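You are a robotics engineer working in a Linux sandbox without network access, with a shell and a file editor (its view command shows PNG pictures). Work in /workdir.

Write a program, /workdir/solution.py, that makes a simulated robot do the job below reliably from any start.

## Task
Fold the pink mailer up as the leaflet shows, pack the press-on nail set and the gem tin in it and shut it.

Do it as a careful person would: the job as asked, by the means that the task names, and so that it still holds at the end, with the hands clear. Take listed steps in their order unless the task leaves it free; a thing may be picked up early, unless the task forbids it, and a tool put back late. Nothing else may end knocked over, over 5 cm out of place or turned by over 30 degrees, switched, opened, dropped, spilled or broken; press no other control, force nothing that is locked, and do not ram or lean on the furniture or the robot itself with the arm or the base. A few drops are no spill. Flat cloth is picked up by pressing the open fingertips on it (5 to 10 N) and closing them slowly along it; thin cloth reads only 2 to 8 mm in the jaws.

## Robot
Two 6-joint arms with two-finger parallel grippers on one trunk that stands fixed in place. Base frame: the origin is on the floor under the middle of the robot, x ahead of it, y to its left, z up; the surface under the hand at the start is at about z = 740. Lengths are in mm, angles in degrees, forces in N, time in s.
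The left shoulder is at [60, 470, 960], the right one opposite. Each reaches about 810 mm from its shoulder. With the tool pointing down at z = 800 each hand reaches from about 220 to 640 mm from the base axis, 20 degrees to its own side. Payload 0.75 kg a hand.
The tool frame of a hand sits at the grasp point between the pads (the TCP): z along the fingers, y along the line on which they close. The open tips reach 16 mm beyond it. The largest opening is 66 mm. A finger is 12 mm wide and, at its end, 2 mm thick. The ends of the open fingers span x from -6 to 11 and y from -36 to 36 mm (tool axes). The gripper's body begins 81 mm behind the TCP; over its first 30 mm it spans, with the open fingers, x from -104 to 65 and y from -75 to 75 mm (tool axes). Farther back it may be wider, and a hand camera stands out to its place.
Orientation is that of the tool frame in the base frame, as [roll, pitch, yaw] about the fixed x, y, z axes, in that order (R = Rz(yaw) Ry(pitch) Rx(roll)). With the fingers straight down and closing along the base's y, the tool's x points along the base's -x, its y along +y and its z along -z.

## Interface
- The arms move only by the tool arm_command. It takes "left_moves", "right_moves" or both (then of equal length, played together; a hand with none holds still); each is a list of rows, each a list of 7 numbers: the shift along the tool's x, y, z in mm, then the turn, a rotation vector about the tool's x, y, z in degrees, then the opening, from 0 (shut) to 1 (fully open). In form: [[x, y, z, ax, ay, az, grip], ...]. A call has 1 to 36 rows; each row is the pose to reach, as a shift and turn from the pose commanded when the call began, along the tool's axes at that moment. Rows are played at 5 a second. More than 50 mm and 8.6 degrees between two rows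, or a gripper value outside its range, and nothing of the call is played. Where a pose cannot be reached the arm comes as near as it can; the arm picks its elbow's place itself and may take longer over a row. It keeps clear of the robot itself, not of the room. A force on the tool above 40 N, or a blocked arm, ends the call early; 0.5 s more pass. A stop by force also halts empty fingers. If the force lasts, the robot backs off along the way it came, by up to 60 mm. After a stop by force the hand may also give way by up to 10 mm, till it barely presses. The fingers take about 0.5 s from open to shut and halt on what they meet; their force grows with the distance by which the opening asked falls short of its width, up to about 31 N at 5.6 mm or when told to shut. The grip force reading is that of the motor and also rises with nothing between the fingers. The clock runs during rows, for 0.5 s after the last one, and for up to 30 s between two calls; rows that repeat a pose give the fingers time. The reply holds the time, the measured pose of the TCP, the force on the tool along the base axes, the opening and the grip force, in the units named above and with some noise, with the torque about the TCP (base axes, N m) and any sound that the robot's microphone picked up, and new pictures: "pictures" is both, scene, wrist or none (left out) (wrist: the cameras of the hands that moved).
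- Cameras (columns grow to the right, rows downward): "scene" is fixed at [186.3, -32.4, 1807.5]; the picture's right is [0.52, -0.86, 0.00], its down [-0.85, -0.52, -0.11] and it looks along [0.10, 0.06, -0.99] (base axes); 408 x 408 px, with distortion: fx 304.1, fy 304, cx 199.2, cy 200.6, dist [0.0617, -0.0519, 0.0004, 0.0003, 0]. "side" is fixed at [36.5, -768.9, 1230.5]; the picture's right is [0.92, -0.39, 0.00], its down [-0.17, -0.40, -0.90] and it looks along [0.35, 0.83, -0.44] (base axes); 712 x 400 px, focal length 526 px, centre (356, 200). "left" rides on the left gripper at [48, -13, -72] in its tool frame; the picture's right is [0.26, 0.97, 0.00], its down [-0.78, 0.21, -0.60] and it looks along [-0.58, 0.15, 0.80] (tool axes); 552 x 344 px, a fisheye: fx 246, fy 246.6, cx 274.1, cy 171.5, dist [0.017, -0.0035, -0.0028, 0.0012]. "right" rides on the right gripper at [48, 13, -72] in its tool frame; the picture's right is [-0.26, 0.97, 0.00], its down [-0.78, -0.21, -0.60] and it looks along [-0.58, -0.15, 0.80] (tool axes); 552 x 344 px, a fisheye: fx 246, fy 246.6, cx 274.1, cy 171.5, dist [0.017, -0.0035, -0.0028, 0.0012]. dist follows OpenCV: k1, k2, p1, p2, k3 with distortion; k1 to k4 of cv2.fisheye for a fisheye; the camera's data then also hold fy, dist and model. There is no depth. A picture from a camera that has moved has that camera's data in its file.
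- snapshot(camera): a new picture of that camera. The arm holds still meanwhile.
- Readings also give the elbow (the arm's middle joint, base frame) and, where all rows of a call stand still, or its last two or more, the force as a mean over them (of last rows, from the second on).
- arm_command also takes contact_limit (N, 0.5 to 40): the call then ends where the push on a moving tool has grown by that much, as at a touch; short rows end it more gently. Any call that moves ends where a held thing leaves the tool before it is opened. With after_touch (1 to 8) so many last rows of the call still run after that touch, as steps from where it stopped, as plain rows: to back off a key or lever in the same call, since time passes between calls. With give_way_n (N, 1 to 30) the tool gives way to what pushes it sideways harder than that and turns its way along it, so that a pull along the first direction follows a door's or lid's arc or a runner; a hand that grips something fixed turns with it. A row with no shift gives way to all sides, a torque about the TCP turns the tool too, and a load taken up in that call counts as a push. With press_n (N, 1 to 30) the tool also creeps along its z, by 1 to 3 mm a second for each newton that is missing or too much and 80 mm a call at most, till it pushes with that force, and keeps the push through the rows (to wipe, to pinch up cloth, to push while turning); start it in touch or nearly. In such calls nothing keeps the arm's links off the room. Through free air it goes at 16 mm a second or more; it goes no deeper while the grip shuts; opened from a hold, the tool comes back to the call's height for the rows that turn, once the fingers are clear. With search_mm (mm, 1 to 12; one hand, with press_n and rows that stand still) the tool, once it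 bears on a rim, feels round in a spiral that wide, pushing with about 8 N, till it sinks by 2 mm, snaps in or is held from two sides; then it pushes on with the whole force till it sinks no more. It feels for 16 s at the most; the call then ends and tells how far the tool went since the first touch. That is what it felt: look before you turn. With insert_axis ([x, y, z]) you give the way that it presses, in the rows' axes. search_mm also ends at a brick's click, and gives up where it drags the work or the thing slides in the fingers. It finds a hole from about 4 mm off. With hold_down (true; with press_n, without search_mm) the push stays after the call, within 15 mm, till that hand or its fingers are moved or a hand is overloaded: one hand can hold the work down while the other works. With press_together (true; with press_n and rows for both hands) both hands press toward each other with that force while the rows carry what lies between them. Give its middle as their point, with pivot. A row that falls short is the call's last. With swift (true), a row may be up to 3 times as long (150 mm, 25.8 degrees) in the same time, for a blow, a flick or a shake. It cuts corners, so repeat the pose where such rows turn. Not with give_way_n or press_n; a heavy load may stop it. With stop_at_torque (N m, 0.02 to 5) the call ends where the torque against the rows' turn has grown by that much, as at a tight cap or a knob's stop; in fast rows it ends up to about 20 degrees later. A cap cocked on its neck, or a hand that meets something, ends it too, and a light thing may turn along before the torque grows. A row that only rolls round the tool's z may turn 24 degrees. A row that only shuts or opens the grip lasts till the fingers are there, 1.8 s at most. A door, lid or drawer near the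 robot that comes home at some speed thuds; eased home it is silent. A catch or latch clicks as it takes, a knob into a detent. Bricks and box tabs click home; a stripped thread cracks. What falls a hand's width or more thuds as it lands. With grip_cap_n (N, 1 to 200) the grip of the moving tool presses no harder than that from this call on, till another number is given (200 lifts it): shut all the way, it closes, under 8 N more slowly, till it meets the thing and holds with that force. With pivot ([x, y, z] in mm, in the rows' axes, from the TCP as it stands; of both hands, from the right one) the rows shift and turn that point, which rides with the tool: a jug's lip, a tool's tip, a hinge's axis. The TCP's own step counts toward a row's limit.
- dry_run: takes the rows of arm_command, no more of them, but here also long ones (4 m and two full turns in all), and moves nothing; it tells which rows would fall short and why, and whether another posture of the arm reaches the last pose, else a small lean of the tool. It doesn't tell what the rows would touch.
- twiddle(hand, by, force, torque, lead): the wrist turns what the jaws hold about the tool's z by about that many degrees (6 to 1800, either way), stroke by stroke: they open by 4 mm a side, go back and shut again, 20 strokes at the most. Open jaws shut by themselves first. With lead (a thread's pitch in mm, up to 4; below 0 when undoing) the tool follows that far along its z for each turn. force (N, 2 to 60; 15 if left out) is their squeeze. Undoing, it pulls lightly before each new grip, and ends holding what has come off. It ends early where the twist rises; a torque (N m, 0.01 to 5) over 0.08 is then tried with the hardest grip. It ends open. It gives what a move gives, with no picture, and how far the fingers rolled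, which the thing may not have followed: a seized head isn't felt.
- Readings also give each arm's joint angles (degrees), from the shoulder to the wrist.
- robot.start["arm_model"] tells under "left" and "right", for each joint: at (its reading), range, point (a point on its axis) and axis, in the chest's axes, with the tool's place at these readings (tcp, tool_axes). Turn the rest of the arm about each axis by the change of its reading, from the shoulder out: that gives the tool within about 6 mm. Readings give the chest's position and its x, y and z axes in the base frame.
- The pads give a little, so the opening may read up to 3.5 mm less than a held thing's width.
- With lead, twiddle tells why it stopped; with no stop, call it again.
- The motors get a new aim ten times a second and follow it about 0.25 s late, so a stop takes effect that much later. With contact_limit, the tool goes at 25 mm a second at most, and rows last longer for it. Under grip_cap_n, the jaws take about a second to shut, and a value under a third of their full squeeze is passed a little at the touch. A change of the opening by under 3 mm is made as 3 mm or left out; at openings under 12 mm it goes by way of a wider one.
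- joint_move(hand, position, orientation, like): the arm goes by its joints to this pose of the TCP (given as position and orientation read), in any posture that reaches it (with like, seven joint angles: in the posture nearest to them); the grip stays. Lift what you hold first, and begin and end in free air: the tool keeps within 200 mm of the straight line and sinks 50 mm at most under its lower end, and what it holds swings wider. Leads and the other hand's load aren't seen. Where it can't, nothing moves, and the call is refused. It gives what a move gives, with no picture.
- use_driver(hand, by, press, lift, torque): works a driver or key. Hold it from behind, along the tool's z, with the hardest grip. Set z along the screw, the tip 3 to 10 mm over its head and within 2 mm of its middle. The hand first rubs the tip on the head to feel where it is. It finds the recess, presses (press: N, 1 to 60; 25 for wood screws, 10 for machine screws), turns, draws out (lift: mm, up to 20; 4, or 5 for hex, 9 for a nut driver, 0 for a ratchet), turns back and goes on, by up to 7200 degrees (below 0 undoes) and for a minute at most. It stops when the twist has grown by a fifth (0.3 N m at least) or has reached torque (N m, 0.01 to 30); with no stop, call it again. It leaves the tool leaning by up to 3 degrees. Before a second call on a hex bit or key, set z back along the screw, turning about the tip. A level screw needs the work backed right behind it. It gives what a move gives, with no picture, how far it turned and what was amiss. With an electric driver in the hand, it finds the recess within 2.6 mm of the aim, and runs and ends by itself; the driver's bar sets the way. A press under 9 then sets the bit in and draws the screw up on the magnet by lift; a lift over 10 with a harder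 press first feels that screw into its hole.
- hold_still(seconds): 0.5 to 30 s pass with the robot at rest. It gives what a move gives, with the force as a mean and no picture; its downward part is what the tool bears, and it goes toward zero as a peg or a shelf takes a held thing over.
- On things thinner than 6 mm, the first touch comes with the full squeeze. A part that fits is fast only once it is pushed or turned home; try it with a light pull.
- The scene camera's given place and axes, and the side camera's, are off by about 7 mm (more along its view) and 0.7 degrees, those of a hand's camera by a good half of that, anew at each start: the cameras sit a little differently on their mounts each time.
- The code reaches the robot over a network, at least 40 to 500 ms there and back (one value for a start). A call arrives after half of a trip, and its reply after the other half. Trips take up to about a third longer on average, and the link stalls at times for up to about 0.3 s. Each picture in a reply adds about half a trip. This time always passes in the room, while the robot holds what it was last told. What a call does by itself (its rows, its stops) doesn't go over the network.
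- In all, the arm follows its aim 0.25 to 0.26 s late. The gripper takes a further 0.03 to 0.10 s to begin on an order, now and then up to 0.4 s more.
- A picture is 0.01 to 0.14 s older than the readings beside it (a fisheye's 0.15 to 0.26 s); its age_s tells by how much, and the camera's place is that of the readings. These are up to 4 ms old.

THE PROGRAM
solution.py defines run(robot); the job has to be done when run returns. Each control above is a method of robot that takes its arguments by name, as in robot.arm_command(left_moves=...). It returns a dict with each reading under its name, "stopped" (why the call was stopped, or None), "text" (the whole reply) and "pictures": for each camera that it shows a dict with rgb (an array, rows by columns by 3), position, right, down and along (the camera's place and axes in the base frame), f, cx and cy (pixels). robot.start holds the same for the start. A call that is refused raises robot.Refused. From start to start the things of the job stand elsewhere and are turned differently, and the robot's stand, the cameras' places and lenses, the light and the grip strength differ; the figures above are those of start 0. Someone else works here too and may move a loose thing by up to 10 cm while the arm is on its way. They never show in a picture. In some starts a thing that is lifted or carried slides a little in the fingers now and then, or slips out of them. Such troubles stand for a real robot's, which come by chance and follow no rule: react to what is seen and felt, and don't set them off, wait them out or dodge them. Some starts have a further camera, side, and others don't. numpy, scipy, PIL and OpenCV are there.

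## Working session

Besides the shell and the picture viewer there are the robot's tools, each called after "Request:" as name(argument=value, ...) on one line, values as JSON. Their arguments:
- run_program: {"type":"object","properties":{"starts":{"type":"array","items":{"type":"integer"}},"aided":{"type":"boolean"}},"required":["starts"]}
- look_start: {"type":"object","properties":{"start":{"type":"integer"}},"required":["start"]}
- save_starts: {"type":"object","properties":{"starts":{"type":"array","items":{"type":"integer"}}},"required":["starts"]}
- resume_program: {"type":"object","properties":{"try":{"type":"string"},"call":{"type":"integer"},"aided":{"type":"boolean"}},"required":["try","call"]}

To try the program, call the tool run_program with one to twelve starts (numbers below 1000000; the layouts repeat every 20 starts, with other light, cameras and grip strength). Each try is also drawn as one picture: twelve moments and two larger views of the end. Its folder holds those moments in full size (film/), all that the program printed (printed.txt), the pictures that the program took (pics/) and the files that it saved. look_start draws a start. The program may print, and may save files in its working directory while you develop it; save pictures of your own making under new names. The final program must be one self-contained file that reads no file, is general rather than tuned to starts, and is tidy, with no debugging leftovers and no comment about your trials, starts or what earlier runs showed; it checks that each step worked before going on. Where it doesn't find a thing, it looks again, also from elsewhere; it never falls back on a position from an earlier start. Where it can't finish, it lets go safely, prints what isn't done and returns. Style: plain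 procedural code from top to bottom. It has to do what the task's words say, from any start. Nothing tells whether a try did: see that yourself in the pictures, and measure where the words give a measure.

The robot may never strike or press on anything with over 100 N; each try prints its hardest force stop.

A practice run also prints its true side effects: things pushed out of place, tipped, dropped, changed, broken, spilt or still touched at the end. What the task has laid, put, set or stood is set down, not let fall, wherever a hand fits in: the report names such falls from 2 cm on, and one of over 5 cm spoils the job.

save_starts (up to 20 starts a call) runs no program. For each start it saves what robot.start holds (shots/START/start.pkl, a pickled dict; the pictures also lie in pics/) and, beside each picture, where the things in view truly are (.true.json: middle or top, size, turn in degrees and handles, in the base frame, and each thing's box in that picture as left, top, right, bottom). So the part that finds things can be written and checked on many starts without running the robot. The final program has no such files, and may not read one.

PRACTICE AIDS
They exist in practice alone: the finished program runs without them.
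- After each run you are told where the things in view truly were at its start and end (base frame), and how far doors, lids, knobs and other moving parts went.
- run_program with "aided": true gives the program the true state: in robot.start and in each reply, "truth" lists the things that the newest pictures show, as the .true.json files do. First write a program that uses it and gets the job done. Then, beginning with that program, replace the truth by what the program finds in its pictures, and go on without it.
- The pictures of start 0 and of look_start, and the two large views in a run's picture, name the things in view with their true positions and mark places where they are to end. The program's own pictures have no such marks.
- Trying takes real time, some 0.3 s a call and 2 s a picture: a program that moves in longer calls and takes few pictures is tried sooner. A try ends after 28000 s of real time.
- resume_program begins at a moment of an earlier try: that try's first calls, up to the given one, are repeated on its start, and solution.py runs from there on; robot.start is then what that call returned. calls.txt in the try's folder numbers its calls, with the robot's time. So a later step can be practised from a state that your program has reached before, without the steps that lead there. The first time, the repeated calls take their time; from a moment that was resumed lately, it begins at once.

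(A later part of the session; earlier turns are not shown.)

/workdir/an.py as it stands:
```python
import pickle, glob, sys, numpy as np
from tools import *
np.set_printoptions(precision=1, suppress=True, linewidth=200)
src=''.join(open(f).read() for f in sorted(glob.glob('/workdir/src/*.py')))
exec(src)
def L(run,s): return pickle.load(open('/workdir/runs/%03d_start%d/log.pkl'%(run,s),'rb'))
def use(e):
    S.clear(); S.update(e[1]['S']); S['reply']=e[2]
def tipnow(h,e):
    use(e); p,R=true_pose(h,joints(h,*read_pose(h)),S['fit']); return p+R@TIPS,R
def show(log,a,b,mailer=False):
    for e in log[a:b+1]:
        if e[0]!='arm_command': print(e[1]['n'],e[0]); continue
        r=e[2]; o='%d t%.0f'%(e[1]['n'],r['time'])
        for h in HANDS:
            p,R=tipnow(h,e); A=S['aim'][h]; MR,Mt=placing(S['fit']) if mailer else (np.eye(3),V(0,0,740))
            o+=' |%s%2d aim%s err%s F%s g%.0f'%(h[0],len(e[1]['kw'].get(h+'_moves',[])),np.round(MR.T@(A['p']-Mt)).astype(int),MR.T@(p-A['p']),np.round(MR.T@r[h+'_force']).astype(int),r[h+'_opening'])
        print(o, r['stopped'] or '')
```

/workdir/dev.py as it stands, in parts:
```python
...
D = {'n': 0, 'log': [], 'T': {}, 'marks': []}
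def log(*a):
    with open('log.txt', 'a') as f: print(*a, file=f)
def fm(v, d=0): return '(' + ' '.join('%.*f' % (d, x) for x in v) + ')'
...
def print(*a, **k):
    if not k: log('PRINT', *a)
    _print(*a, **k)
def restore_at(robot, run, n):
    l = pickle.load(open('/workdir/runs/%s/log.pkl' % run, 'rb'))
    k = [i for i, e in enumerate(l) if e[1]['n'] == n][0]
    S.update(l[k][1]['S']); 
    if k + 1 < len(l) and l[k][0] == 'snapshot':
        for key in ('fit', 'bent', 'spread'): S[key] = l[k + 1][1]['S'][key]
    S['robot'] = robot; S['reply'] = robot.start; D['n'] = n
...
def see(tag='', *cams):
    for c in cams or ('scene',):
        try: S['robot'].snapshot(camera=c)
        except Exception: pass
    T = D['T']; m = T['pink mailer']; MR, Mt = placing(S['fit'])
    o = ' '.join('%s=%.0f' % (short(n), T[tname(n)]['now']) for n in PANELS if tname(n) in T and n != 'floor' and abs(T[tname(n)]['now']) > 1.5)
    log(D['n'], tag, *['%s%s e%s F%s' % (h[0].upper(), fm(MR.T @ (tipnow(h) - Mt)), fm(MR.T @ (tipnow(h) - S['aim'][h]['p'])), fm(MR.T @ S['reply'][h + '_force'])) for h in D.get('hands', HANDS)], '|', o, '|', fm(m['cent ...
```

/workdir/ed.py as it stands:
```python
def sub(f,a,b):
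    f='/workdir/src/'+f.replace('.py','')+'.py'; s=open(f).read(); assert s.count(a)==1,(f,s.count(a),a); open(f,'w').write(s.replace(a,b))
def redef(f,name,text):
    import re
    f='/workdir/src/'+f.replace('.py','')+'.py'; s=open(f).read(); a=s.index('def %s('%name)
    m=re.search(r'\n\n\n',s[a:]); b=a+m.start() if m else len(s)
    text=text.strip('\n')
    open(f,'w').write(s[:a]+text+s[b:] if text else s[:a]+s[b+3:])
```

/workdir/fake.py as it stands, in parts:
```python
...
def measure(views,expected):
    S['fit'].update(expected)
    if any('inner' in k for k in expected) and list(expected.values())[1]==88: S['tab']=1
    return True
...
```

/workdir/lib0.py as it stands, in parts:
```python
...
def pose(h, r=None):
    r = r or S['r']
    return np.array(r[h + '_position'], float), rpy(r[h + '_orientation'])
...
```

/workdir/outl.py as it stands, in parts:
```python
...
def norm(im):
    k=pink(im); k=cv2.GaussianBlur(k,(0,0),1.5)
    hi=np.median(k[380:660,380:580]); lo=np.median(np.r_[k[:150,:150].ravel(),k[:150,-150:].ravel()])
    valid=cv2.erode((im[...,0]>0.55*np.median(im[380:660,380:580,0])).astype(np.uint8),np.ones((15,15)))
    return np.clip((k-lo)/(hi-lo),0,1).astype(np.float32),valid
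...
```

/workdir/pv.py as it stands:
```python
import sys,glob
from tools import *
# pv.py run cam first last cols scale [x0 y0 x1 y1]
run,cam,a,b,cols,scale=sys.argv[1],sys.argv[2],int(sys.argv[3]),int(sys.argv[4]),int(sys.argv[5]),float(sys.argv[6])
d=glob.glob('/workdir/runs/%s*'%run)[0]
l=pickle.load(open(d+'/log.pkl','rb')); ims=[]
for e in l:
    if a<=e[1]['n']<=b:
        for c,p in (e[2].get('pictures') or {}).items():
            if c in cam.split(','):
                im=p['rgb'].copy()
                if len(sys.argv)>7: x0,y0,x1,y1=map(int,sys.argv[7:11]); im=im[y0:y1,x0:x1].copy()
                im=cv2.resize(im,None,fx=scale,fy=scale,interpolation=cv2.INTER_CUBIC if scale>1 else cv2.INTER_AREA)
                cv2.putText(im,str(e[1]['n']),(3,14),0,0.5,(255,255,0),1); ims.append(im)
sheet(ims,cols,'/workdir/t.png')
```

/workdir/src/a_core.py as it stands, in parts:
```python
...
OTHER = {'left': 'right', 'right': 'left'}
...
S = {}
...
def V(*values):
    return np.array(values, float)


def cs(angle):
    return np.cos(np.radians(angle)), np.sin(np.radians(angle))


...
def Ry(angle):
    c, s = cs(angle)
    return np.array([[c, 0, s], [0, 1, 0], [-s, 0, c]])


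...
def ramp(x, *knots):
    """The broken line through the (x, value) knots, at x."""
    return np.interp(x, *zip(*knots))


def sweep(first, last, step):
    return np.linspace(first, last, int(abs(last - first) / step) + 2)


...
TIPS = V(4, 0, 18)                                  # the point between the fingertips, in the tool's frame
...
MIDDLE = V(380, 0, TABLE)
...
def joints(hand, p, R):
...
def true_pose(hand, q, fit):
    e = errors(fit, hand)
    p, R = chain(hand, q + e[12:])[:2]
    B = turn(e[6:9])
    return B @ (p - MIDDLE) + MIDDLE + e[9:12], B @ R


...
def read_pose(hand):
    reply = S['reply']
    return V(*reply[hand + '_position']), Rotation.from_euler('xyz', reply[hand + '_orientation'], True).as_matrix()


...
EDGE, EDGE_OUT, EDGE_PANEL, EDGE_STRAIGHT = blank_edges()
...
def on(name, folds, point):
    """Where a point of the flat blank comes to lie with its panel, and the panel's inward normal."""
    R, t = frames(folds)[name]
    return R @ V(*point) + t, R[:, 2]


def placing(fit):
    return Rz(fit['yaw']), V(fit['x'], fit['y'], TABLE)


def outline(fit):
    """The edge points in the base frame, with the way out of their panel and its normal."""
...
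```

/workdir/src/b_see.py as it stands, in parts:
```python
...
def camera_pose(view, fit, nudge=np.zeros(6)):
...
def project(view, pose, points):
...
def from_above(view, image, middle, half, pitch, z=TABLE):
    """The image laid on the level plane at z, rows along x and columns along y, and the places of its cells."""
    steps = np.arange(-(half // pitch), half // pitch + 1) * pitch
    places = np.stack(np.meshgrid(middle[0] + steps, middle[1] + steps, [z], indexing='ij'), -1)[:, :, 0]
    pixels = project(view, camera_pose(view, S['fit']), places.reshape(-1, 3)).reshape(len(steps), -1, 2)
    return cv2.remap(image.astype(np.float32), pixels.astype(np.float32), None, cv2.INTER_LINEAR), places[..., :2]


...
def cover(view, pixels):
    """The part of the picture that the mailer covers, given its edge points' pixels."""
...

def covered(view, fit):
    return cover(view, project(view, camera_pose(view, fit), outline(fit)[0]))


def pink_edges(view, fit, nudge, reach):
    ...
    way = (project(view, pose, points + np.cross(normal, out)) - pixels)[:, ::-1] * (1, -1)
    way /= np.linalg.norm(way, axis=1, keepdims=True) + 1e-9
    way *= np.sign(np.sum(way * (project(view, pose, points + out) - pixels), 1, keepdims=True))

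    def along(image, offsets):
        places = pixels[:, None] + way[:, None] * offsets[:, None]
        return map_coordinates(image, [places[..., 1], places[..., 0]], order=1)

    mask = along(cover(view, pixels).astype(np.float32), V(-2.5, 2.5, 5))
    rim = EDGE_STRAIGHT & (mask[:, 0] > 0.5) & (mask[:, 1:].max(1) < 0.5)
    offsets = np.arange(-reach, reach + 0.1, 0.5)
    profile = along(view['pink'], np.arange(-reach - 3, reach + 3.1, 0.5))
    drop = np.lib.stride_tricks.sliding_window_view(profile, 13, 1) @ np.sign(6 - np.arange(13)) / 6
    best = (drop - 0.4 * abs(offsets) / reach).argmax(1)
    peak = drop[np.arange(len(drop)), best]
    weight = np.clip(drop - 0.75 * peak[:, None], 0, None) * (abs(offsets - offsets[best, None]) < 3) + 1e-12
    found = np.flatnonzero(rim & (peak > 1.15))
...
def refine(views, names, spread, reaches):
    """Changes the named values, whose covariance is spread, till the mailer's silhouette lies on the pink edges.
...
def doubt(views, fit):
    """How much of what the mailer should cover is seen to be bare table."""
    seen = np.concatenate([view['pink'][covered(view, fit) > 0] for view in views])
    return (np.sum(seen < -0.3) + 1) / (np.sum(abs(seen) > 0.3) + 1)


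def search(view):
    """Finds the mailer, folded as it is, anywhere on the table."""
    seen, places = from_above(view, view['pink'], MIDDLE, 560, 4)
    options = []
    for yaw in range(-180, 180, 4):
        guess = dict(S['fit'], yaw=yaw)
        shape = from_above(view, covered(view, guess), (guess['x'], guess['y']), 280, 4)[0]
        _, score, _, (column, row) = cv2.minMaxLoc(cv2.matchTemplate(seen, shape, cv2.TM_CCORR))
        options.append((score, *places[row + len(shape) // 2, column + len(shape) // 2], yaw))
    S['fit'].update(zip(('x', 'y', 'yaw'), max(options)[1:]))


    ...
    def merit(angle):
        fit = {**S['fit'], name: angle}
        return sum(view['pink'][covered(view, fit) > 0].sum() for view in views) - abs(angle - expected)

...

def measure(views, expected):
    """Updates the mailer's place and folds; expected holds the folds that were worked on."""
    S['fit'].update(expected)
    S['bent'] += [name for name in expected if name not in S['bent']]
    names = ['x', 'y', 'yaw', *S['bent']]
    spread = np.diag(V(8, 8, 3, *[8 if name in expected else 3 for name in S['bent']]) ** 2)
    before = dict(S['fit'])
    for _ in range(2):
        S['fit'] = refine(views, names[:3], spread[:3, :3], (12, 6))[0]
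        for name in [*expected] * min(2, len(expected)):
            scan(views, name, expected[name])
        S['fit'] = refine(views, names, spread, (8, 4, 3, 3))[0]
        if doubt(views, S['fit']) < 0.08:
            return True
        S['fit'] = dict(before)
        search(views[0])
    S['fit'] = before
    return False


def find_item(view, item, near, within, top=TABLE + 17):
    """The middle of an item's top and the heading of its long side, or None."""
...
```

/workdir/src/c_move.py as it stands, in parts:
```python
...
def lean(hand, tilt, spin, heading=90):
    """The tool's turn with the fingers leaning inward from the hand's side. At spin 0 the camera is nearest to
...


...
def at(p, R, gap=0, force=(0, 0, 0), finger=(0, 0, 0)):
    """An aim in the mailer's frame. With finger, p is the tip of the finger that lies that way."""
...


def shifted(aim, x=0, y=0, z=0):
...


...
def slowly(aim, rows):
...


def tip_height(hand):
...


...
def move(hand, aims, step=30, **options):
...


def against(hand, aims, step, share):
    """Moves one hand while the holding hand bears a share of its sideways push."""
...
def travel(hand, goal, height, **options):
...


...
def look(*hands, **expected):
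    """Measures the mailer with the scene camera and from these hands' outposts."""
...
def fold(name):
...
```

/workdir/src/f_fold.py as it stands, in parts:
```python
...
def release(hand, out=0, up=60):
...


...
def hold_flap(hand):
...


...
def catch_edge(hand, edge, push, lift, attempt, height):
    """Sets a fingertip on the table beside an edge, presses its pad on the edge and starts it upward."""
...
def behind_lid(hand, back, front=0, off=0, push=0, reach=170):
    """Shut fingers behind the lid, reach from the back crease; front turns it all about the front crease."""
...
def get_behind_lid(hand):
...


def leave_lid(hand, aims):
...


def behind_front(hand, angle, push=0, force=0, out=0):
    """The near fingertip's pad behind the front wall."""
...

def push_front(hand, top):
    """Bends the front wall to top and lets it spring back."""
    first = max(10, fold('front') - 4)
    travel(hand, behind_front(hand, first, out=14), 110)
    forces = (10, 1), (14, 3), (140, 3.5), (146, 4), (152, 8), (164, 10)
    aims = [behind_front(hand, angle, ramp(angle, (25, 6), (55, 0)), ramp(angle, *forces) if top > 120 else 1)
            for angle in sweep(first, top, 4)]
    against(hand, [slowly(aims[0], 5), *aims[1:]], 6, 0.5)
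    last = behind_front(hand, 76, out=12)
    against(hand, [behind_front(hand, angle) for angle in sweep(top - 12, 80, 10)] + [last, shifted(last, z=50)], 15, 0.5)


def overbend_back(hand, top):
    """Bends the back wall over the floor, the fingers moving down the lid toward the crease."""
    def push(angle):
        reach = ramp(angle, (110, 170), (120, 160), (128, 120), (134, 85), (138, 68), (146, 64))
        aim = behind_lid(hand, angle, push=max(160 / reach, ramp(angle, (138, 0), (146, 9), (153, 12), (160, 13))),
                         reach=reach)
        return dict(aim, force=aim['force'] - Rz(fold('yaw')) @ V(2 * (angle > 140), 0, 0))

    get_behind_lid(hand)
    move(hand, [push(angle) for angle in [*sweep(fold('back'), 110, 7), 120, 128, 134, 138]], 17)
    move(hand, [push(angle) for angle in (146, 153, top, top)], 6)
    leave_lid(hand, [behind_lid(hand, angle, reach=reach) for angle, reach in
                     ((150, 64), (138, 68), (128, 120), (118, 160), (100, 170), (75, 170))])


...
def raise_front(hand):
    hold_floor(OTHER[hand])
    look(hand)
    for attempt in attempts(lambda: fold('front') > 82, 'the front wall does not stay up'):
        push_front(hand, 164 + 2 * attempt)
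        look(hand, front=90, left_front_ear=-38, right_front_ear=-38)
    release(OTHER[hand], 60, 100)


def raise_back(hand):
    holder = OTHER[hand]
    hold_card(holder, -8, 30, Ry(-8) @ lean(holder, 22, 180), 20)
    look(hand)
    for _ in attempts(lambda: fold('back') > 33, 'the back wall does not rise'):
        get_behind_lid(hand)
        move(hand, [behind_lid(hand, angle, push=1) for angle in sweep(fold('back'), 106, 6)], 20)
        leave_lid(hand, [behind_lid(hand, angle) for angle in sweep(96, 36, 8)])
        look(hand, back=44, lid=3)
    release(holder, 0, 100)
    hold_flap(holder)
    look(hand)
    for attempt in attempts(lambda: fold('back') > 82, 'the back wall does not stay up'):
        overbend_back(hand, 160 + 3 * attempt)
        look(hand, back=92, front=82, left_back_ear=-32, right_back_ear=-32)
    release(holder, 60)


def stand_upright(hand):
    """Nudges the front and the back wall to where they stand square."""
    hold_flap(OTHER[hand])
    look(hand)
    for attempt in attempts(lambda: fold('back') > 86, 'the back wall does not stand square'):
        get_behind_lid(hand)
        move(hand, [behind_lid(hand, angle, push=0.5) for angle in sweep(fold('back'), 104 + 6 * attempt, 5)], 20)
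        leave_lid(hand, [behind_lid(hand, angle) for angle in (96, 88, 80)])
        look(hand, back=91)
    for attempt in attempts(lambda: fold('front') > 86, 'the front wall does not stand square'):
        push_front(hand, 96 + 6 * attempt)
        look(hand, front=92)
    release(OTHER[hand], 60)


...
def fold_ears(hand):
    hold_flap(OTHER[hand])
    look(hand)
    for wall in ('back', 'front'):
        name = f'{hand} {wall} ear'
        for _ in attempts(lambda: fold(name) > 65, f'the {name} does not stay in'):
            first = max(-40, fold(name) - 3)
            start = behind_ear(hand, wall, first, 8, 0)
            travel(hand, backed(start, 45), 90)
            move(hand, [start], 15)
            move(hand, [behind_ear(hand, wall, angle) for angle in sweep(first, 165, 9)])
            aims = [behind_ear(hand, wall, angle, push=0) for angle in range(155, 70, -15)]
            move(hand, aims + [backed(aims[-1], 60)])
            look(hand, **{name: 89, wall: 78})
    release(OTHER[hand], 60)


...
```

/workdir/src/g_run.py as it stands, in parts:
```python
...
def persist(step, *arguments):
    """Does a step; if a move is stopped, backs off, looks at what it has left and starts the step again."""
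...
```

```bash
cd /workdir && cat > t1.py <<'E'
from ed import *
redef('b_see','cover','''def cover(view, pose, points):
    """For each pixel the number, from 1 on, of the panel that it shows, given the mailer's edge points."""
    labels = np.zeros(view['pink'].shape, np.uint8)
    corners = np.round(project(view, pose, points) * 16).astype(np.int32)
    nearness = 2 * points[:, 2] - np.linalg.norm(points - pose[1], axis=1)
    for number in np.argsort(np.bincount(EDGE_PANEL, nearness) / np.bincount(EDGE_PANEL)):
        cv2.fillPoly(labels, [corners[EDGE_PANEL == number]], int(number) + 1, shift=4)
    return labels
''')
redef('b_see','covered','''def covered(view, fit):
    return cover(view, camera_pose(view, fit), outline(fit)[0])
''')
sub('b_see',"along(cover(view, pixels).astype(np.float32)","along((cover(view, pose, points) > 0).astype(np.float32)")
redef('b_see','search','''def search(view):
    """Finds the mailer, folded as it is, anywhere on the table."""
    seen, places = from_above(view, view['pink'], MIDDLE, 560, 4)
    options = []
    for yaw in range(-60, 61, 4) if S['bent'] else range(-180, 180, 4):
        guess = dict(S['fit'], yaw=yaw)
        shape = from_above(view, covered(view, guess) > 0, (guess['x'], guess['y']), 280, 4)[0]
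        _, score, _, (column, row) = cv2.minMaxLoc(cv2.matchTemplate(seen, shape, cv2.TM_CCORR))
        options.append((score, *places[row + len(shape) // 2, column + len(shape) // 2], yaw))
    S['fit'].update(zip(('x', 'y', 'yaw'), max(options)[1:]))
''')
redef('b_see','scan','''def merit(view, fit):
    """How much pink the mailer covers, less how unevenly each panel is shaded."""
    labels = covered(view, fit)
    card = (labels > 0) & (view['pink'] > 0.3)
    panel = labels[card]
    uneven = sum((values - (np.bincount(panel, values) / (np.bincount(panel) + 1e-9))[panel]) ** 2
                 for values in (np.log(view['light'][card]) / 0.12, view['red'][card] / 0.08))
    return view['pink'][labels > 0].sum() - 0.5 * np.sum(uneven / (1 + uneven))


def scan(views, name, expected):
    """Sets a fold to the angle that fits the pictures best, leaning to the expected one."""
    S['fit'][name] = max([expected, *range(-60 if 'ear' in name else 0, 125, 4)], key=lambda angle: sum(
        merit(view, {**S['fit'], name: angle}) for view in views) - abs(angle - expected))
''')
redef('b_see','measure','''def measure(views, expected):
    """Updates the mailer's place and folds; expected holds the folds that were worked on. If the pictures don't
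    bear that out, the mailer is searched for and all its folds are in question."""
    S['fit'].update(expected)
    S['bent'] += [name for name in expected if name not in S['bent']]
    names = ['x', 'y', 'yaw', *S['bent']]
    spread = np.diag(V(8, 8, 3, *[8 if name in expected else 3 for name in S['bent']]) ** 2)
    before = dict(S['fit'])
    for lost in (False, True, True):
        if lost:
            search(views[0])
        for _ in range(2):
            S['fit'] = refine(views, names[:3], spread[:3, :3], (12, 6))[0]
            for name in S['bent'] if lost else expected:
                scan(views, name, before[name])
            S['fit'] = refine(views, names, spread, (8, 4, 3))[0]
        if doubt(views, S['fit']) < 0.08:
            return True
    S['fit'] = before
    return False
''')
redef('f_fold','push_front','''def push_front(hand, top):
    """Bends the front wall toward top and lets it spring back."""
    def push(angle):
        force = ramp(angle, (10, 1), (14, 3), (140, 3.5), (146, 4), (152, 8), (164, 10)) if top > 120 else 1
        return behind_front(hand, angle, ramp(angle, (25, 6), (55, 0)), force)

    first = max(10, fold('front') - 4)
    travel(hand, behind_front(hand, first, out=14), 110)
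    against(hand, [slowly(push(first), 5), *map(push, sweep(first, min(top, 146), 4))], 6, 0.5)
    top = bear_down(hand, push, top)
    last = behind_front(hand, 70, out=12)
    against(hand, [behind_front(hand, angle) for angle in sweep(top - 12, 75, 10)] + [last, shifted(last, z=50)], 15, 0.5)
''')
sub('f_fold','def push_front(','''def bear_down(hand, push, top):
    """Goes on bending a wall that lies far over, step by step, as far as top or a safe force."""
    for angle in range(149, top + 1, 3):
        against(hand, [slowly(push(angle), 2)], 6, 0.5)
        if np.linalg.norm(S['reply'][hand + '_force']) > 30:
            return angle
    return top


def push_front(''')
sub('f_fold','''    move(hand, [push(angle) for angle in (146, 153, top, top)], 6)
''','''    move(hand, [push(146)], 6)
    bear_down(hand, push, top)
''')
sub('f_fold',"fold('front') > 82, 'the front wall does not stay up'","fold('front') > 72, 'the front wall does not stay up'")
sub('f_fold',"push_front(hand, 164 + 2 * attempt)","push_front(hand, 164 + 3 * attempt)")
sub('f_fold',"look(hand, front=90, left_front_ear=-38, right_front_ear=-38)","look(hand, front=86, left_front_ear=-25, right_front_ear=-25)")
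sub('f_fold',"fold('back') > 82, 'the back wall does not stay up'","fold('back') > 72, 'the back wall does not stay up'")
sub('f_fold',"overbend_back(hand, 160 + 3 * attempt)","overbend_back(hand, 164 + 3 * attempt)")
sub('f_fold',"look(hand, back=92, front=82, left_back_ear=-32, right_back_ear=-32)","look(hand, back=87, front=76, left_back_ear=-22, right_back_ear=-22)")
redef('f_fold','stand_upright','''def stand_upright(hand):
    """Nudges the front and the back wall upright again after the ears have pushed them outward."""
    hold_flap(OTHER[hand])
    look(hand)
    get_behind_lid(hand)
    move(hand, [behind_lid(hand, angle, push=0.5) for angle in sweep(fold('back'), 104, 5)], 20)
    leave_lid(hand, [behind_lid(hand, angle) for angle in (96, 88, 80)])
    push_front(hand, 96)
    look(hand, back=87, front=87)
    release(OTHER[hand], 60)
''')
sub('f_fold',"first = max(-40, fold(name) - 3)","first = np.clip(fold(name) - 3, -40, -10)")
sub('f_fold',"look(hand, **{name: 89, wall: 78})","look(hand, **{name: 84, wall: 74})")
E
python3 t1.py && cat > x2.py <<'E'
def main(robot):
    restore_at(robot,'056_start11',264)
    persist(stand_upright,'right'); see('up')
    persist(fold_side,'left',False); see('left')
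    persist(fold_side,'right',True); see('right')
E
./mk x2.py && tail -3 runs/056_start11/calls.txt
```

```text
262 659.9 s snapshot
263 662.8 s arm_command
264 662.9 s snapshot
```

Request:
resume_program(try="056_start11", call=264, aided=true)

```text
start 11: the program ran to its end; ended at 832 s after 63 calls; force stops 0; side effects: order box is still touched; picture: runs/057_start11/film.png
truly, at the start (base frame, mm): pink mailer middle [355.0, -54.0, 741.0], turned -56.0 degrees; press-on nail set middle [300.0, -265.0, 748.0], turned 140.0 degrees; pink mailer inside top [358.0, -52.0, 743.0], turned -56.0 degrees; gem tin middle [278.0, 295.0, 748.0], turned -71.0 degrees; pink mailer left back ear middle [361.0, 79.0, 741.0], turned to 0.0 degrees (shut 90.0, open 0.0); pink mailer left inner wall middle [252.0, 97.0, 741.0], turned to -0.0 degrees (shut 90.0, open 0.0); pink mailer left wall top middle [270.0, 70.0, 741.0], turned to -0.0 degrees (shut 90.0, open 0.0); pink mailer left outer wall middle [289.0, 43.0, 741.0], turned to -0.0 degrees (shut 90.0, open 0.0); pink mailer left lid wing middle [433.0, 117.0, 741.0], turned to 0.0 degrees (shut 90.0, open 0.0); pink mailer right front ear middle [349.0, -188.0, 741.0], turned to -0.0 degrees (shut 90.0, open 0.0); pink mailer right outer wall middle [421.0, -152.0, 741.0], turned to -0.0 degrees (shut 90.0, open 0.0); pink mailer right wall top middle [440.0, -179.0, 741.0], turned to -0.0 degrees (shut 90.0, open 0.0); pink mailer right inner wall middle [458.0, -206.0, 741.0], turned to -0.0 degrees (shut 90.0, open 0.0); pink mailer back wall middle [422.0, -9.0, 741.0], turned to -0.0 degrees (shut 90.0, open 0.0); pink mailer left front ear middle [229.0, -10.0, 741.0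], turned to -0.0 degrees (shut 90.0, open 0.0); pink mailer front wall middle [288.0, -100.0, 741.0], turned to 0.0 degrees (shut 90.0, open 0.0)
truly, at the end (base frame, mm): pink mailer middle [396.0, -2.0, 741.0], turned -92.0 degrees; press-on nail set middle [317.0, -359.0, 748.0], turned 137.0 degrees; pink mailer inside top [400.0, -2.0, 743.0], turned -92.0 degrees; gem tin middle [278.0, 295.0, 748.0], turned -71.0 degrees; pink mailer front wall middle [342.0, 0.0, 771.0], turned to 84.7 degrees (shut 90.0, open 0.0); pink mailer right front ear middle [361.0, -90.0, 771.0], turned to 79.6 degrees (shut 90.0, open 0.0); pink mailer right back ear middle [425.0, -92.0, 771.0], turned to 79.4 degrees (shut 90.0, open 0.0); pink mailer back wall middle [450.0, -4.0, 771.0], turned to 85.1 degrees (shut 90.0, open 0.0); pink mailer right outer wall middle [392.0, -120.0, 741.0], turned to 0.0 degrees (shut 90.0, open 0.0); pink mailer right wall top middle [391.0, -153.0, 742.0], turned to 0.5 degrees (shut 90.0, open 0.0); pink mailer lid middle [453.0, -4.0, 850.0], turned to 4.2 degrees (shut 90.0, open 0.0); pink mailer left front ear middle [367.0, 87.0, 771.0], turned to 80.8 degrees (shut 90.0, open 0.0); pink mailer right lid wing middle [450.0, -103.0, 850.0], turned to -0.0 degrees (shut 90.0, open 0.0); pink mailer left back ear middle [430.0, 86.0, 771.0], turned to 78.5 degrees (shut 90.0, open 0.0); pink mailer right inner wall middle [390.0, -185.0, 742.0], turned to 0.0 degrees (shut 90.0, open 0.0); pink mailer left outer wall middle [400.0, 116.0, 742.0], turned to 0.8 degrees (shut 90.0, open 0.0)
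truly, parts that move: pink mailer left back ear turns from 90 (shut) to 0 (open) degrees: 0 at the start, -11.4 to 154.5 on the way, 78.5 at the end; pink mailer left inner wall turns from 90 (shut) to 0 (open) degrees: -0 at the start, -0.6 to 0.1 on the way, -0.4 at the end; pink mailer left wall top turns from 90 (shut) to 0 (open) degrees: -0 at the start, -0.7 to 0.5 on the way, -0.4 at the end; pink mailer left outer wall turns from 90 (shut) to 0 (open) degrees: -0 at the start, -0.1 to 2.8 on the way, 0.8 at the end; pink mailer left lid wing turns from 90 (shut) to 0 (open) degrees: 0 at the start, -0.2 to 0 on the way, -0.2 at the end; pink mailer right front ear turns from 90 (shut) to 0 (open) degrees: -0 at the start, -15.2 to 156.5 on the way, 79.6 at the end; pink mailer right outer wall turns from 90 (shut) to 0 (open) degrees: -0 at the start, -0.1 to 2.2 on the way, 0 at the end; pink mailer right wall top turns from 90 (shut) to 0 (open) degrees: -0 at the start, -0 to 0.5 on the way, 0.5 at the end
```

```bash
cd /workdir && ./lg 057
```

```text
== 057_start11
264 ## stand_upright right t=663
269 see sr (393 -1 -1)e(-3.2 2.0 0.6) lfe=87/81 lbe=85/79 rfe=89/80 rbe=89/80 d0.00
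280 see sr (393 -1 -2)e(-2.3 2.0 0.3) f=85/85 b=84/85 lfe=86/81 lbe=85/79 rfe=89/80 rbe=89/80 d0.00
282 up L(-34 194 66) e(-0 -2 2) F(8 -3 -6) R(0 -240 135) e(-1 0 -0) F(-4 -2 1) | f=85 b=85 l=4 lfe=81 lbe=79 rfe=80 rbe=80 | (395 -3 742) -2.0
282 ## fold_side left False t=706
287 see sl (393 -1 -2)e(-2.0 1.8 0.4) lfe=86/81 lbe=85/79 rfe=89/80 rbe=90/80 d0.01
297 see sl (393 -1 -2)e(-1.8 2.4 0.4) lfe=86/81 lbe=85/79 low=1/1 lwt=-1/-0 rfe=89/80 rbe=90/79 d0.01
307 see sl (394 -1 -2)e(-1.5 1.2 0.4) lfe=86/81 lbe=85/79 low=2/1 lwt=-3/-1 rfe=89/80 rbe=90/79 d0.01
317 see sl (393 -1 -2)e(-2.5 1.4 0.4) lfe=86/81 lbe=85/78 low=3/1 lwt=-3/-0 rfe=89/80 rbe=90/79 d0.01
327 see sl (394 -0 -2)e(-2.4 1.6 0.4) lfe=86/81 lbe=85/78 low=1/1 lwt=-0/-0 rfe=89/80 rbe=90/79 d0.01
le "solution.py", line 1388, in run
    try: (globals().get('main') or real_run)(spy)
  File "solution.py", line 1424, in main
    persist(fold_side,'left',False); see('left')
  File "solution.py", line 1392, in _persist
    mark(step.__name__ + ' ' + ' '.join(map(str, a))); return real_persist(step, *a)
  File "solution.py", line 1301, in persist
    return step(*arguments)
  File "solution.py", line 1155, in fold_side
    for attempt in attempts(lambda: fold(outer) > 25, f'the {hand} flap does not rise'):
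  File "solution.py", line 1282, in attempts
    raise Unfinished(complaint)
<run_path>.Unfinished: the left flap does not rise
```

```bash
cd /workdir && cat > t1.py <<'E'
from an import *
l=L(57,11)
for e in l:
    if 288<=e[1]['n']<=303 and e[0]=='arm_command':
        h='left'; p,R=tipnow(h,e); A=S['aim'][h]; MR,Mt=placing(S['fit']); g=e[2][h+'_opening']
        f=p+R[:,1]*A['finger']*g/2; fa=A['p']+A['R'][:,1]*A['finger']*A['gap']/2
        print(e[1]['n'],len(e[1]['kw']['left_moves']),'finger',MR.T@(f-Mt),'aim',MR.T@(fa-Mt),'F',MR.T@e[2][h+'_force'],'want',MR.T@A['force'],g, e[2]['left_finger_force'])
E
python3 t1.py; grep -n "down\|edge\|up \|lifted" runs/04[0-3]_start18/log.txt | cut -c1-150
```

```text
288 20 finger [-24.2 218.4  18. ] aim [-24. 219.  15.] F [ 2.4 -1.8  3.9] want [0. 0. 0.] 66.0 0.0
289 5 finger [-24.3 217.7  -0.6] aim [-24. 219.  -2.] F [ 1.3 -0.9  3.7] want [0. 0. 0.] 66.0 0.2
290 15 finger [-29.7 210.2   2.7] aim [-24.  212.    3.4] F [-0.5  6.8 -5.8] want [-0. -8.  1.] 66.0 0.3
291 13 finger [-31.  172.4  77.8] aim [-24.  183.1  78.9] F [-0.5  1.4 -5.9] want [ 0.  -6.8 -4.4] 66.0 0.0
292 9 finger [-24.4 214.   17.1] aim [-24.  216.   15.1] F [ 1.2 -2.8  3.1] want [0. 0. 0.] 50.2 0.1
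293 13 finger [-15.2  94.  109.1] aim [-12.   96.5 108.2] F [-6.8  9.  -0.6] want [-0.  -1.2  0.1] 50.2 0.0
294 10 finger [-24.5 214.7 140.2] aim [-24.  212.9 141.9] F [-1.5  0.6 -4.8] want [0. 0. 0.] 50.2 0.0
295 24 finger [ -1.5 239.3 137.4] aim [ -0. 240. 135.] F [ 2.8 -1.8  4. ] want [0. 0. 0.] 66.0 0.2
298 22 finger [-25.1 218.8  17.5] aim [-24. 221.  15.] F [ 1.5 -1.6  4. ] want [0. 0. 0.] 66.0 0.0
299 5 finger [-24.9 219.9  -0.2] aim [-24. 221.  -2.] F [ 2.7 -2.   3.6] want [0. 0. 0.] 66.0 0.0
300 15 finger [-29.8 209.6   2.7] aim [-24.  212.    3.8] F [-1.1  7.7 -6.7] want [-0. -9.  1.] 66.0 0.1
301 13 finger [-32.3 170.8  77.9] aim [-24.  183.1  79.3] F [ 0.6  1.8 -5.9] want [ 0.  -7.5 -5. ] 66.0 0.1
302 10 finger [-24.6 214.   17.7] aim [-24.  216.   15.1] F [ 1.1 -2.3  3.2] want [0. 0. 0.] 49.6 0.1
303 13 finger [-14.6  94.8 110.6] aim [-12.   96.5 108.2] F [-6.9  9.4  0.9] want [-0.  -1.2  0.1] 49.6 0.1
runs/040_start18/log.txt:6:down [-26.  218.3   0.1]
runs/040_start18/log.txt:7:edge [-25.1 210.8  -0.2]
runs/040_start18/log.txt:8:up [-25.3 210.7   4.3]
runs/040_start18/log.txt:9:221 lifted L(-29 176 78)e(-6 -7 -1)F(2 2 -5) | fw=93 bw=90 l=2 low=29 lwt=17 liw=12 lfe=91 lbe=86 rfe=89 rbe=89 | (390 2 74
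runs/042_start18/log.txt:3:down [ -26.5 -221.2    1. ]
runs/042_start18/log.txt:4:edge [ -25.4 -211.2    1. ]
runs/042_start18/log.txt:5:up [ -26.  -211.     5.5]
runs/042_start18/log.txt:6:278 lifted R(-27 -177 79)e(-3 5 -1)F(0 -1 -6) | fw=91 bw=88 low=90 lwt=78 liw=101 lfe=90 lbe=90 row=30 rwt=16 riw=12 rfe=89
runs/043_start18/log.txt:5:322 down R(3 -33 12)e(-2 1 -0)F(-0 1 4) | fw=91 bw=89 low=90 lwt=94 liw=85 lfe=90 lbe=89 row=90 rwt=94 riw=85 rfe=89 rbe=89
runs/043_start18/log.txt:13:336 down L(4 35 13)e(-1 -0 0)F(-3 5 5) | fw=91 bw=90 low=90 lwt=94 liw=85 lfe=90 lbe=89 row=90 rwt=94 riw=85 rfe=89 rbe=89
```

```bash
cd /workdir && cat > x2.py <<'E'
def fing(tag):
    h='left'; p,R=true_pose(h,joints(h,*read_pose(h)),S['fit']); MR,Mt=placing(S['fit'])
    r=S['reply']; S['robot'].snapshot(camera=h); T=D['T']
    log(D['n'],tag,fm(MR.T@(p+R@(TIPS+V(0,S['aim'][h]['finger']*33,0))-Mt),1),'F',fm(MR.T@r[h+'_force']),*['%.1f'%T['pink mailer left '+n]['now'] for n in ('outer wall','wall top','inner wall')], T['pink mailer left inner wall']['handles'], T['pink mailer']['centre'])
def main(robot):
    restore_at(robot,'057_start11',287); hand='left'; s=1
    def edge(angle, out=0, push=0, up=0, lift=0, deep=0, gap=66):
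        c, n = cs(angle)
        p = (ramp(angle, (40, -24), (80, -12)), s * (88.3 + (123.7 + out) * c - 0.16 * deep), 1 + (123.7 + out) * n + up - deep)
        return at(p, Ry(-ramp(angle, (30, 0), (70, 10))) @ lean(hand, 9, 180), gap,
                  V(0, -s * c, -n) * push + V(0, -s * n, c) * lift, (0, s, 0))
    for down in (-3,-8):
        out=7; push=8; lift=1
        travel(hand, edge(0, out=out, up=14), 40)
        move(hand, [edge(0, out=out, up=down)], 4); fing('down')
        level = tip_height(hand) - 1
        against(hand, [dict(edge(0, push=push, up=level - 2), rows=6, stuck=True)],6,0.5); fing('edge')
        against(hand, [slowly(edge(0, push=push, up=level + 4, lift=lift), 9)], 6, 0.5); fing('up')
        for a in (4,7,10):
            against(hand, [edge(a, 0, push, level, 1)], 9, 0.5); fing('a%d'%a)
        against(hand, [edge(8, 10)], 9, 0.5)
E
./mk x2.py
```

```text
(no output)
```

Request:
resume_program(try="057_start11", call=287, aided=true)

```text
start 11: the program ran to its end; ended at 747 s after 28 calls; force stops 0; side effects: order box is still touched; picture: runs/058_start11/film.png
truly, at the start (base frame, mm): pink mailer middle [355.0, -54.0, 741.0], turned -56.0 degrees; press-on nail set middle [300.0, -265.0, 748.0], turned 140.0 degrees; pink mailer inside top [358.0, -52.0, 743.0], turned -56.0 degrees; gem tin middle [278.0, 295.0, 748.0], turned -71.0 degrees; pink mailer left back ear middle [361.0, 79.0, 741.0], turned to 0.0 degrees (shut 90.0, open 0.0); pink mailer left inner wall middle [252.0, 97.0, 741.0], turned to -0.0 degrees (shut 90.0, open 0.0); pink mailer left wall top middle [270.0, 70.0, 741.0], turned to -0.0 degrees (shut 90.0, open 0.0); pink mailer left outer wall middle [289.0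, 43.0, 741.0], turned to -0.0 degrees (shut 90.0, open 0.0); pink mailer left lid wing middle [433.0, 117.0, 741.0], turned to 0.0 degrees (shut 90.0, open 0.0); pink mailer right front ear middle [349.0, -188.0, 741.0], turned to -0.0 degrees (shut 90.0, open 0.0); pink mailer right outer wall middle [421.0, -152.0, 741.0], turned to -0.0 degrees (shut 90.0, open 0.0); pink mailer right wall top middle [440.0, -179.0, 741.0], turned to -0.0 degrees (shut 90.0, open 0.0); pink mailer right inner wall middle [458.0, -206.0, 741.0], turned to -0.0 degrees (shut 90.0, open 0.0); pink mailer back wall middle [422.0, -9.0, 741.0], turned to -0.0 degrees (shut 90.0, open 0.0); pink mailer left front ear middle [229.0, -10.0, 741.0], turned to -0.0 degrees (shut 90.0, open 0.0); pink mailer front wall middle [288.0, -100.0, 741.0], turned to 0.0 degrees (shut 90.0, open 0.0)
truly, at the end (base frame, mm): pink mailer middle [395.0, -3.0, 741.0], turned -92.0 degrees; press-on nail set middle [317.0, -359.0, 748.0], turned 137.0 degrees; pink mailer inside top [399.0, -3.0, 743.0], turned -92.0 degrees; gem tin middle [278.0, 295.0, 748.0], turned -71.0 degrees; pink mailer left inner wall middle [401.0, 180.0, 742.0], turned to 0.3 degrees (shut 90.0, open 0.0); pink mailer front wall middle [341.0, -1.0, 771.0], turned to 84.8 degrees (shut 90.0, open 0.0); pink mailer right front ear middle [360.0, -91.0, 771.0], turned to 79.6 degrees (shut 90.0, open 0.0); pink mailer left wall top middle [400.0, 148.0, 742.0], turned to 0.2 degrees (shut 90.0, open 0.0); pink mailer right back ear middle [424.0, -93.0, 771.0], turned to 79.4 degrees (shut 90.0, open 0.0); pink mailer back wall middle [449.0, -4.0, 771.0], turned to 85.1 degrees (shut 90.0, open 0.0); pink mailer right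 outer wall middle [391.0, -121.0, 742.0], turned to 0.0 degrees (shut 90.0, open 0.0); pink mailer left outer wall middle [399.0, 115.0, 741.0], turned to -0.0 degrees (shut 90.0, open 0.0); pink mailer left front ear middle [366.0, 87.0, 771.0], turned to 80.8 degrees (shut 90.0, open 0.0); pink mailer right wall top middle [390.0, -154.0, 742.0], turned to 0.5 degrees (shut 90.0, open 0.0); pink mailer lid middle [452.0, -5.0, 850.0], turned to 4.2 degrees (shut 90.0, open 0.0); pink mailer left back ear middle [430.0, 86.0, 771.0], turned to 78.6 degrees (shut 90.0, open 0.0)
truly, parts that move: pink mailer left back ear turns from 90 (shut) to 0 (open) degrees: 0 at the start, 0 to 78.6 on the way, 78.6 at the end; pink mailer left inner wall turns from 90 (shut) to 0 (open) degrees: -0 at the start, -0 to 8.5 on the way, 0.3 at the end; pink mailer left wall top turns from 90 (shut) to 0 (open) degrees: -0 at the start, -0 to 8.6 on the way, 0.2 at the end; pink mailer left outer wall turns from 90 (shut) to 0 (open) degrees: -0 at the start, -0.1 to 2.9 on the way, -0 at the end; pink mailer left lid wing turns from 90 (shut) to 0 (open) degrees: 0 at the start, -0.2 to 0 on the way, -0.2 at the end; pink mailer right front ear turns from 90 (shut) to 0 (open) degrees: -0 at the start, -0 to 79.6 on the way, 79.6 at the end; pink mailer right outer wall turns from 90 (shut) to 0 (open) degrees: -0 at the start, -0 to -0 on the way, 0 at the end; pink mailer right wall top turns from 90 (shut) to 0 (open) degrees: -0 at the start, -0 to 0.5 on the way, 0.5 at the end
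```

```bash
cd /workdir && ./lg 058; python3 pv.py 058 left 288 303 3 1.6 300 40 552 200
```

```text
== 058_start11
290 down (-24.8 217.2 -1.1) F (-3 3 4) 0.0 0.5 0.0 [[402.0, 201.0, 742.0]] [395.0, -3.0, 741.0]
292 edge (-27.2 210.1 -2.0) F (-9 14 8) -0.0 0.0 -0.0 [[402.0, 201.0, 741.0]] [395.0, -3.0, 741.0]
294 up (-27.5 210.1 2.5) F (1 6 -7) 2.2 0.2 -0.0 [[402.0, 201.0, 746.0]] [395.0, -3.0, 741.0]
296 a4 (-27.4 209.6 7.0) F (-1 8 -6) 2.3 2.2 2.0 [[402.0, 201.0, 750.0]] [395.0, -3.0, 741.0]
298 a7 (-27.1 208.6 14.7) F (-1 7 -6) 2.3 5.9 5.8 [[402.0, 200.0, 757.0]] [395.0, -3.0, 741.0]
300 a10 (-27.1 207.0 19.7) F (-4 9 -5) 2.2 8.6 8.5 [[402.0, 198.0, 762.0]] [395.0, -3.0, 741.0]
304 down (-24.6 215.8 -2.3) F (-2 2 9) 0.0 0.2 0.4 [[402.0, 201.0, 742.0]] [395.0, -3.0, 741.0]
306 edge (-24.6 210.2 -2.3) F (-7 13 5) 0.0 0.2 0.3 [[402.0, 201.0, 742.0]] [395.0, -3.0, 741.0]
308 up (-24.8 209.8 3.1) F (-1 8 -6) 2.4 0.5 0.3 [[402.0, 201.0, 747.0]] [395.0, -3.0, 741.0]
310 a4 (-24.7 209.9 7.7) F (2 6 -6) 2.8 2.4 2.1 [[402.0, 201.0, 751.0]] [395.0, -3.0, 741.0]
312 a7 (-24.7 208.9 13.9) F (-0 8 -6) 2.8 5.4 5.1 [[402.0, 200.0, 757.0]] [395.0, -3.0, 741.0]
314 a10 (-25.0 206.9 20.6) F (-2 9 -5) 2.9 8.5 8.2 [[402.0, 198.0, 763.0]] [395.0, -3.0, 741.0]
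```

```bash
cd /workdir && python3 - <<'E'
s=open('x2.py').read()
s=s[:s.index('    for down in')]+'''    for mode in (0,1):
        out=7; push=8; lift=1
        level=catch_edge(hand,edge,push,1,0,40); fing('up')
        for part in ([4,7,10],[13,16],[19,22],[25,28],[31,34],[37,40]) if mode==0 else (range(4,20,3),range(22,43,3)):
            against(hand, [edge(a, 0, push, level, 1) for a in part], 9, 0.5); fing('a%d'%part[-1])
        against(hand, [edge(36, 0, 3), edge(28), edge(20, 6), edge(13, 10, deep=16, gap=50)], 12, 0.5); fing('rest')
        if D['T']['pink mailer left outer wall']['now']>5: break
'''
open('x2.py','w').write(s)
E
./mk x2.py
```

```text
(no output)
```

Request:
resume_program(try="057_start11", call=287, aided=true)

```text
start 11: the program ran to its end; ended at 754 s after 28 calls; force stops 0; side effects: order box is still touched; picture: runs/059_start11/film.png
truly, at the start (base frame, mm): pink mailer middle [355.0, -54.0, 741.0], turned -56.0 degrees; press-on nail set middle [300.0, -265.0, 748.0], turned 140.0 degrees; pink mailer inside top [358.0, -52.0, 743.0], turned -56.0 degrees; gem tin middle [278.0, 295.0, 748.0], turned -71.0 degrees; pink mailer left back ear middle [361.0, 79.0, 741.0], turned to 0.0 degrees (shut 90.0, open 0.0); pink mailer left inner wall middle [252.0, 97.0, 741.0], turned to -0.0 degrees (shut 90.0, open 0.0); pink mailer left wall top middle [270.0, 70.0, 741.0], turned to -0.0 degrees (shut 90.0, open 0.0); pink mailer left outer wall middle [289.0, 43.0, 741.0], turned to -0.0 degrees (shut 90.0, open 0.0); pink mailer left lid wing middle [433.0, 117.0, 741.0], turned to 0.0 degrees (shut 90.0, open 0.0); pink mailer right front ear middle [349.0, -188.0, 741.0], turned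 to -0.0 degrees (shut 90.0, open 0.0); pink mailer right outer wall middle [421.0, -152.0, 741.0], turned to -0.0 degrees (shut 90.0, open 0.0); pink mailer right wall top middle [440.0, -179.0, 741.0], turned to -0.0 degrees (shut 90.0, open 0.0); pink mailer right inner wall middle [458.0, -206.0, 741.0], turned to -0.0 degrees (shut 90.0, open 0.0); pink mailer back wall middle [422.0, -9.0, 741.0], turned to -0.0 degrees (shut 90.0, open 0.0); pink mailer left front ear middle [229.0, -10.0, 741.0], turned to -0.0 degrees (shut 90.0, open 0.0); pink mailer front wall middle [288.0, -100.0, 741.0], turned to 0.0 degrees (shut 90.0, open 0.0)
truly, at the end (base frame, mm): pink mailer middle [395.0, -3.0, 741.0], turned -92.0 degrees; press-on nail set middle [317.0, -359.0, 748.0], turned 137.0 degrees; pink mailer inside top [399.0, -3.0, 743.0], turned -92.0 degrees; gem tin middle [278.0, 295.0, 748.0], turned -71.0 degrees; pink mailer left inner wall middle [401.0, 180.0, 743.0], turned to 0.1 degrees (shut 90.0, open 0.0); pink mailer front wall middle [341.0, -1.0, 771.0], turned to 84.8 degrees (shut 90.0, open 0.0); pink mailer right front ear middle [360.0, -91.0, 771.0], turned to 79.6 degrees (shut 90.0, open 0.0); pink mailer left wall top middle [400.0, 148.0, 742.0], turned to -0.0 degrees (shut 90.0, open 0.0); pink mailer right back ear middle [424.0, -93.0, 771.0], turned to 79.4 degrees (shut 90.0, open 0.0); pink mailer back wall middle [449.0, -4.0, 771.0], turned to 85.1 degrees (shut 90.0, open 0.0); pink mailer right outer wall middle [391.0, -121.0, 742.0], turned to 0.0 degrees (shut 90.0, open 0.0); pink mailer left outer wall middle [399.0, 115.0, 742.0], turned to 0.9 degrees (shut 90.0, open 0.0); pink mailer left front ear middle [366.0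, 87.0, 771.0], turned to 80.8 degrees (shut 90.0, open 0.0); pink mailer right wall top middle [390.0, -153.0, 742.0], turned to 0.5 degrees (shut 90.0, open 0.0); pink mailer lid middle [452.0, -4.0, 850.0], turned to 4.2 degrees (shut 90.0, open 0.0); pink mailer left back ear middle [430.0, 86.0, 771.0], turned to 78.6 degrees (shut 90.0, open 0.0)
truly, parts that move: pink mailer left back ear turns from 90 (shut) to 0 (open) degrees: 0 at the start, 0 to 78.6 on the way, 78.6 at the end; pink mailer left inner wall turns from 90 (shut) to 0 (open) degrees: -0 at the start, -0.4 to 13.3 on the way, 0.1 at the end; pink mailer left wall top turns from 90 (shut) to 0 (open) degrees: -0 at the start, -0.5 to 13.8 on the way, -0 at the end; pink mailer left outer wall turns from 90 (shut) to 0 (open) degrees: -0 at the start, -0 to 7.8 on the way, 0.9 at the end; pink mailer left lid wing turns from 90 (shut) to 0 (open) degrees: 0 at the start, -0.2 to 0 on the way, -0.2 at the end; pink mailer right front ear turns from 90 (shut) to 0 (open) degrees: -0 at the start, -0 to 79.6 on the way, 79.6 at the end; pink mailer right outer wall turns from 90 (shut) to 0 (open) degrees: -0 at the start, -0 to -0 on the way, 0 at the end; pink mailer right wall top turns from 90 (shut) to 0 (open) degrees: -0 at the start, -0 to 0.5 on the way, 0.5 at the end
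```

```bash
cd /workdir && ./lg 059; python3 pv.py 059 left 288 303 3 0.8
```

```text
== 059_start11
291 up (-26.6 209.8 2.7) F (-0 6 -6) 2.0 0.3 -0.0 [[402.0, 201.0, 746.0]] [395.0, -3.0, 741.0]
293 a10 (-26.6 206.7 20.9) F (-4 8 -4) 2.1 9.4 9.2 [[402.0, 198.0, 763.0]] [395.0, -3.0, 741.0]
295 a16 (-26.1 200.7 33.5) F (1 2 -5) 0.9 -0.5 -0.4 [[402.0, 201.0, 742.0]] [395.0, -3.0, 741.0]
297 a22 (-29.4 189.3 47.1) F (-0 2 -6) 0.9 -0.5 -0.4 [[402.0, 201.0, 742.0]] [395.0, -3.0, 741.0]
299 a28 (-30.4 184.6 57.1) F (-0 1 -6) 0.9 -0.5 -0.4 [[402.0, 201.0, 742.0]] [395.0, -3.0, 741.0]
301 a34 (-31.2 178.2 67.8) F (-1 1 -6) 0.9 -0.5 -0.4 [[402.0, 201.0, 742.0]] [395.0, -3.0, 741.0]
303 a40 (-31.7 170.8 77.6) F (-0 2 -6) 0.9 -0.5 -0.4 [[402.0, 201.0, 742.0]] [395.0, -3.0, 741.0]
305 rest (-24.4 221.6 17.1) F (1 -2 4) 0.9 -0.5 -0.4 [[402.0, 201.0, 742.0]] [395.0, -3.0, 741.0]
309 up (-26.9 209.4 4.8) F (-0 6 -6) 0.8 1.3 1.4 [[402.0, 201.0, 746.0]] [395.0, -3.0, 741.0]
311 a19 (-27.2 197.9 42.6) F (-2 7 -4) 7.8 13.8 13.3 [[401.0, 191.0, 781.0]] [395.0, -3.0, 741.0]
313 a40 (-31.8 171.6 79.5) F (-0 1 -6) 0.9 -0.0 0.1 [[402.0, 201.0, 743.0]] [395.0, -3.0, 741.0]
315 rest (-25.5 222.3 15.2) F (1 -2 4) 0.9 -0.0 0.1 [[402.0, 201.0, 743.0]] [395.0, -3.0, 741.0]
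```

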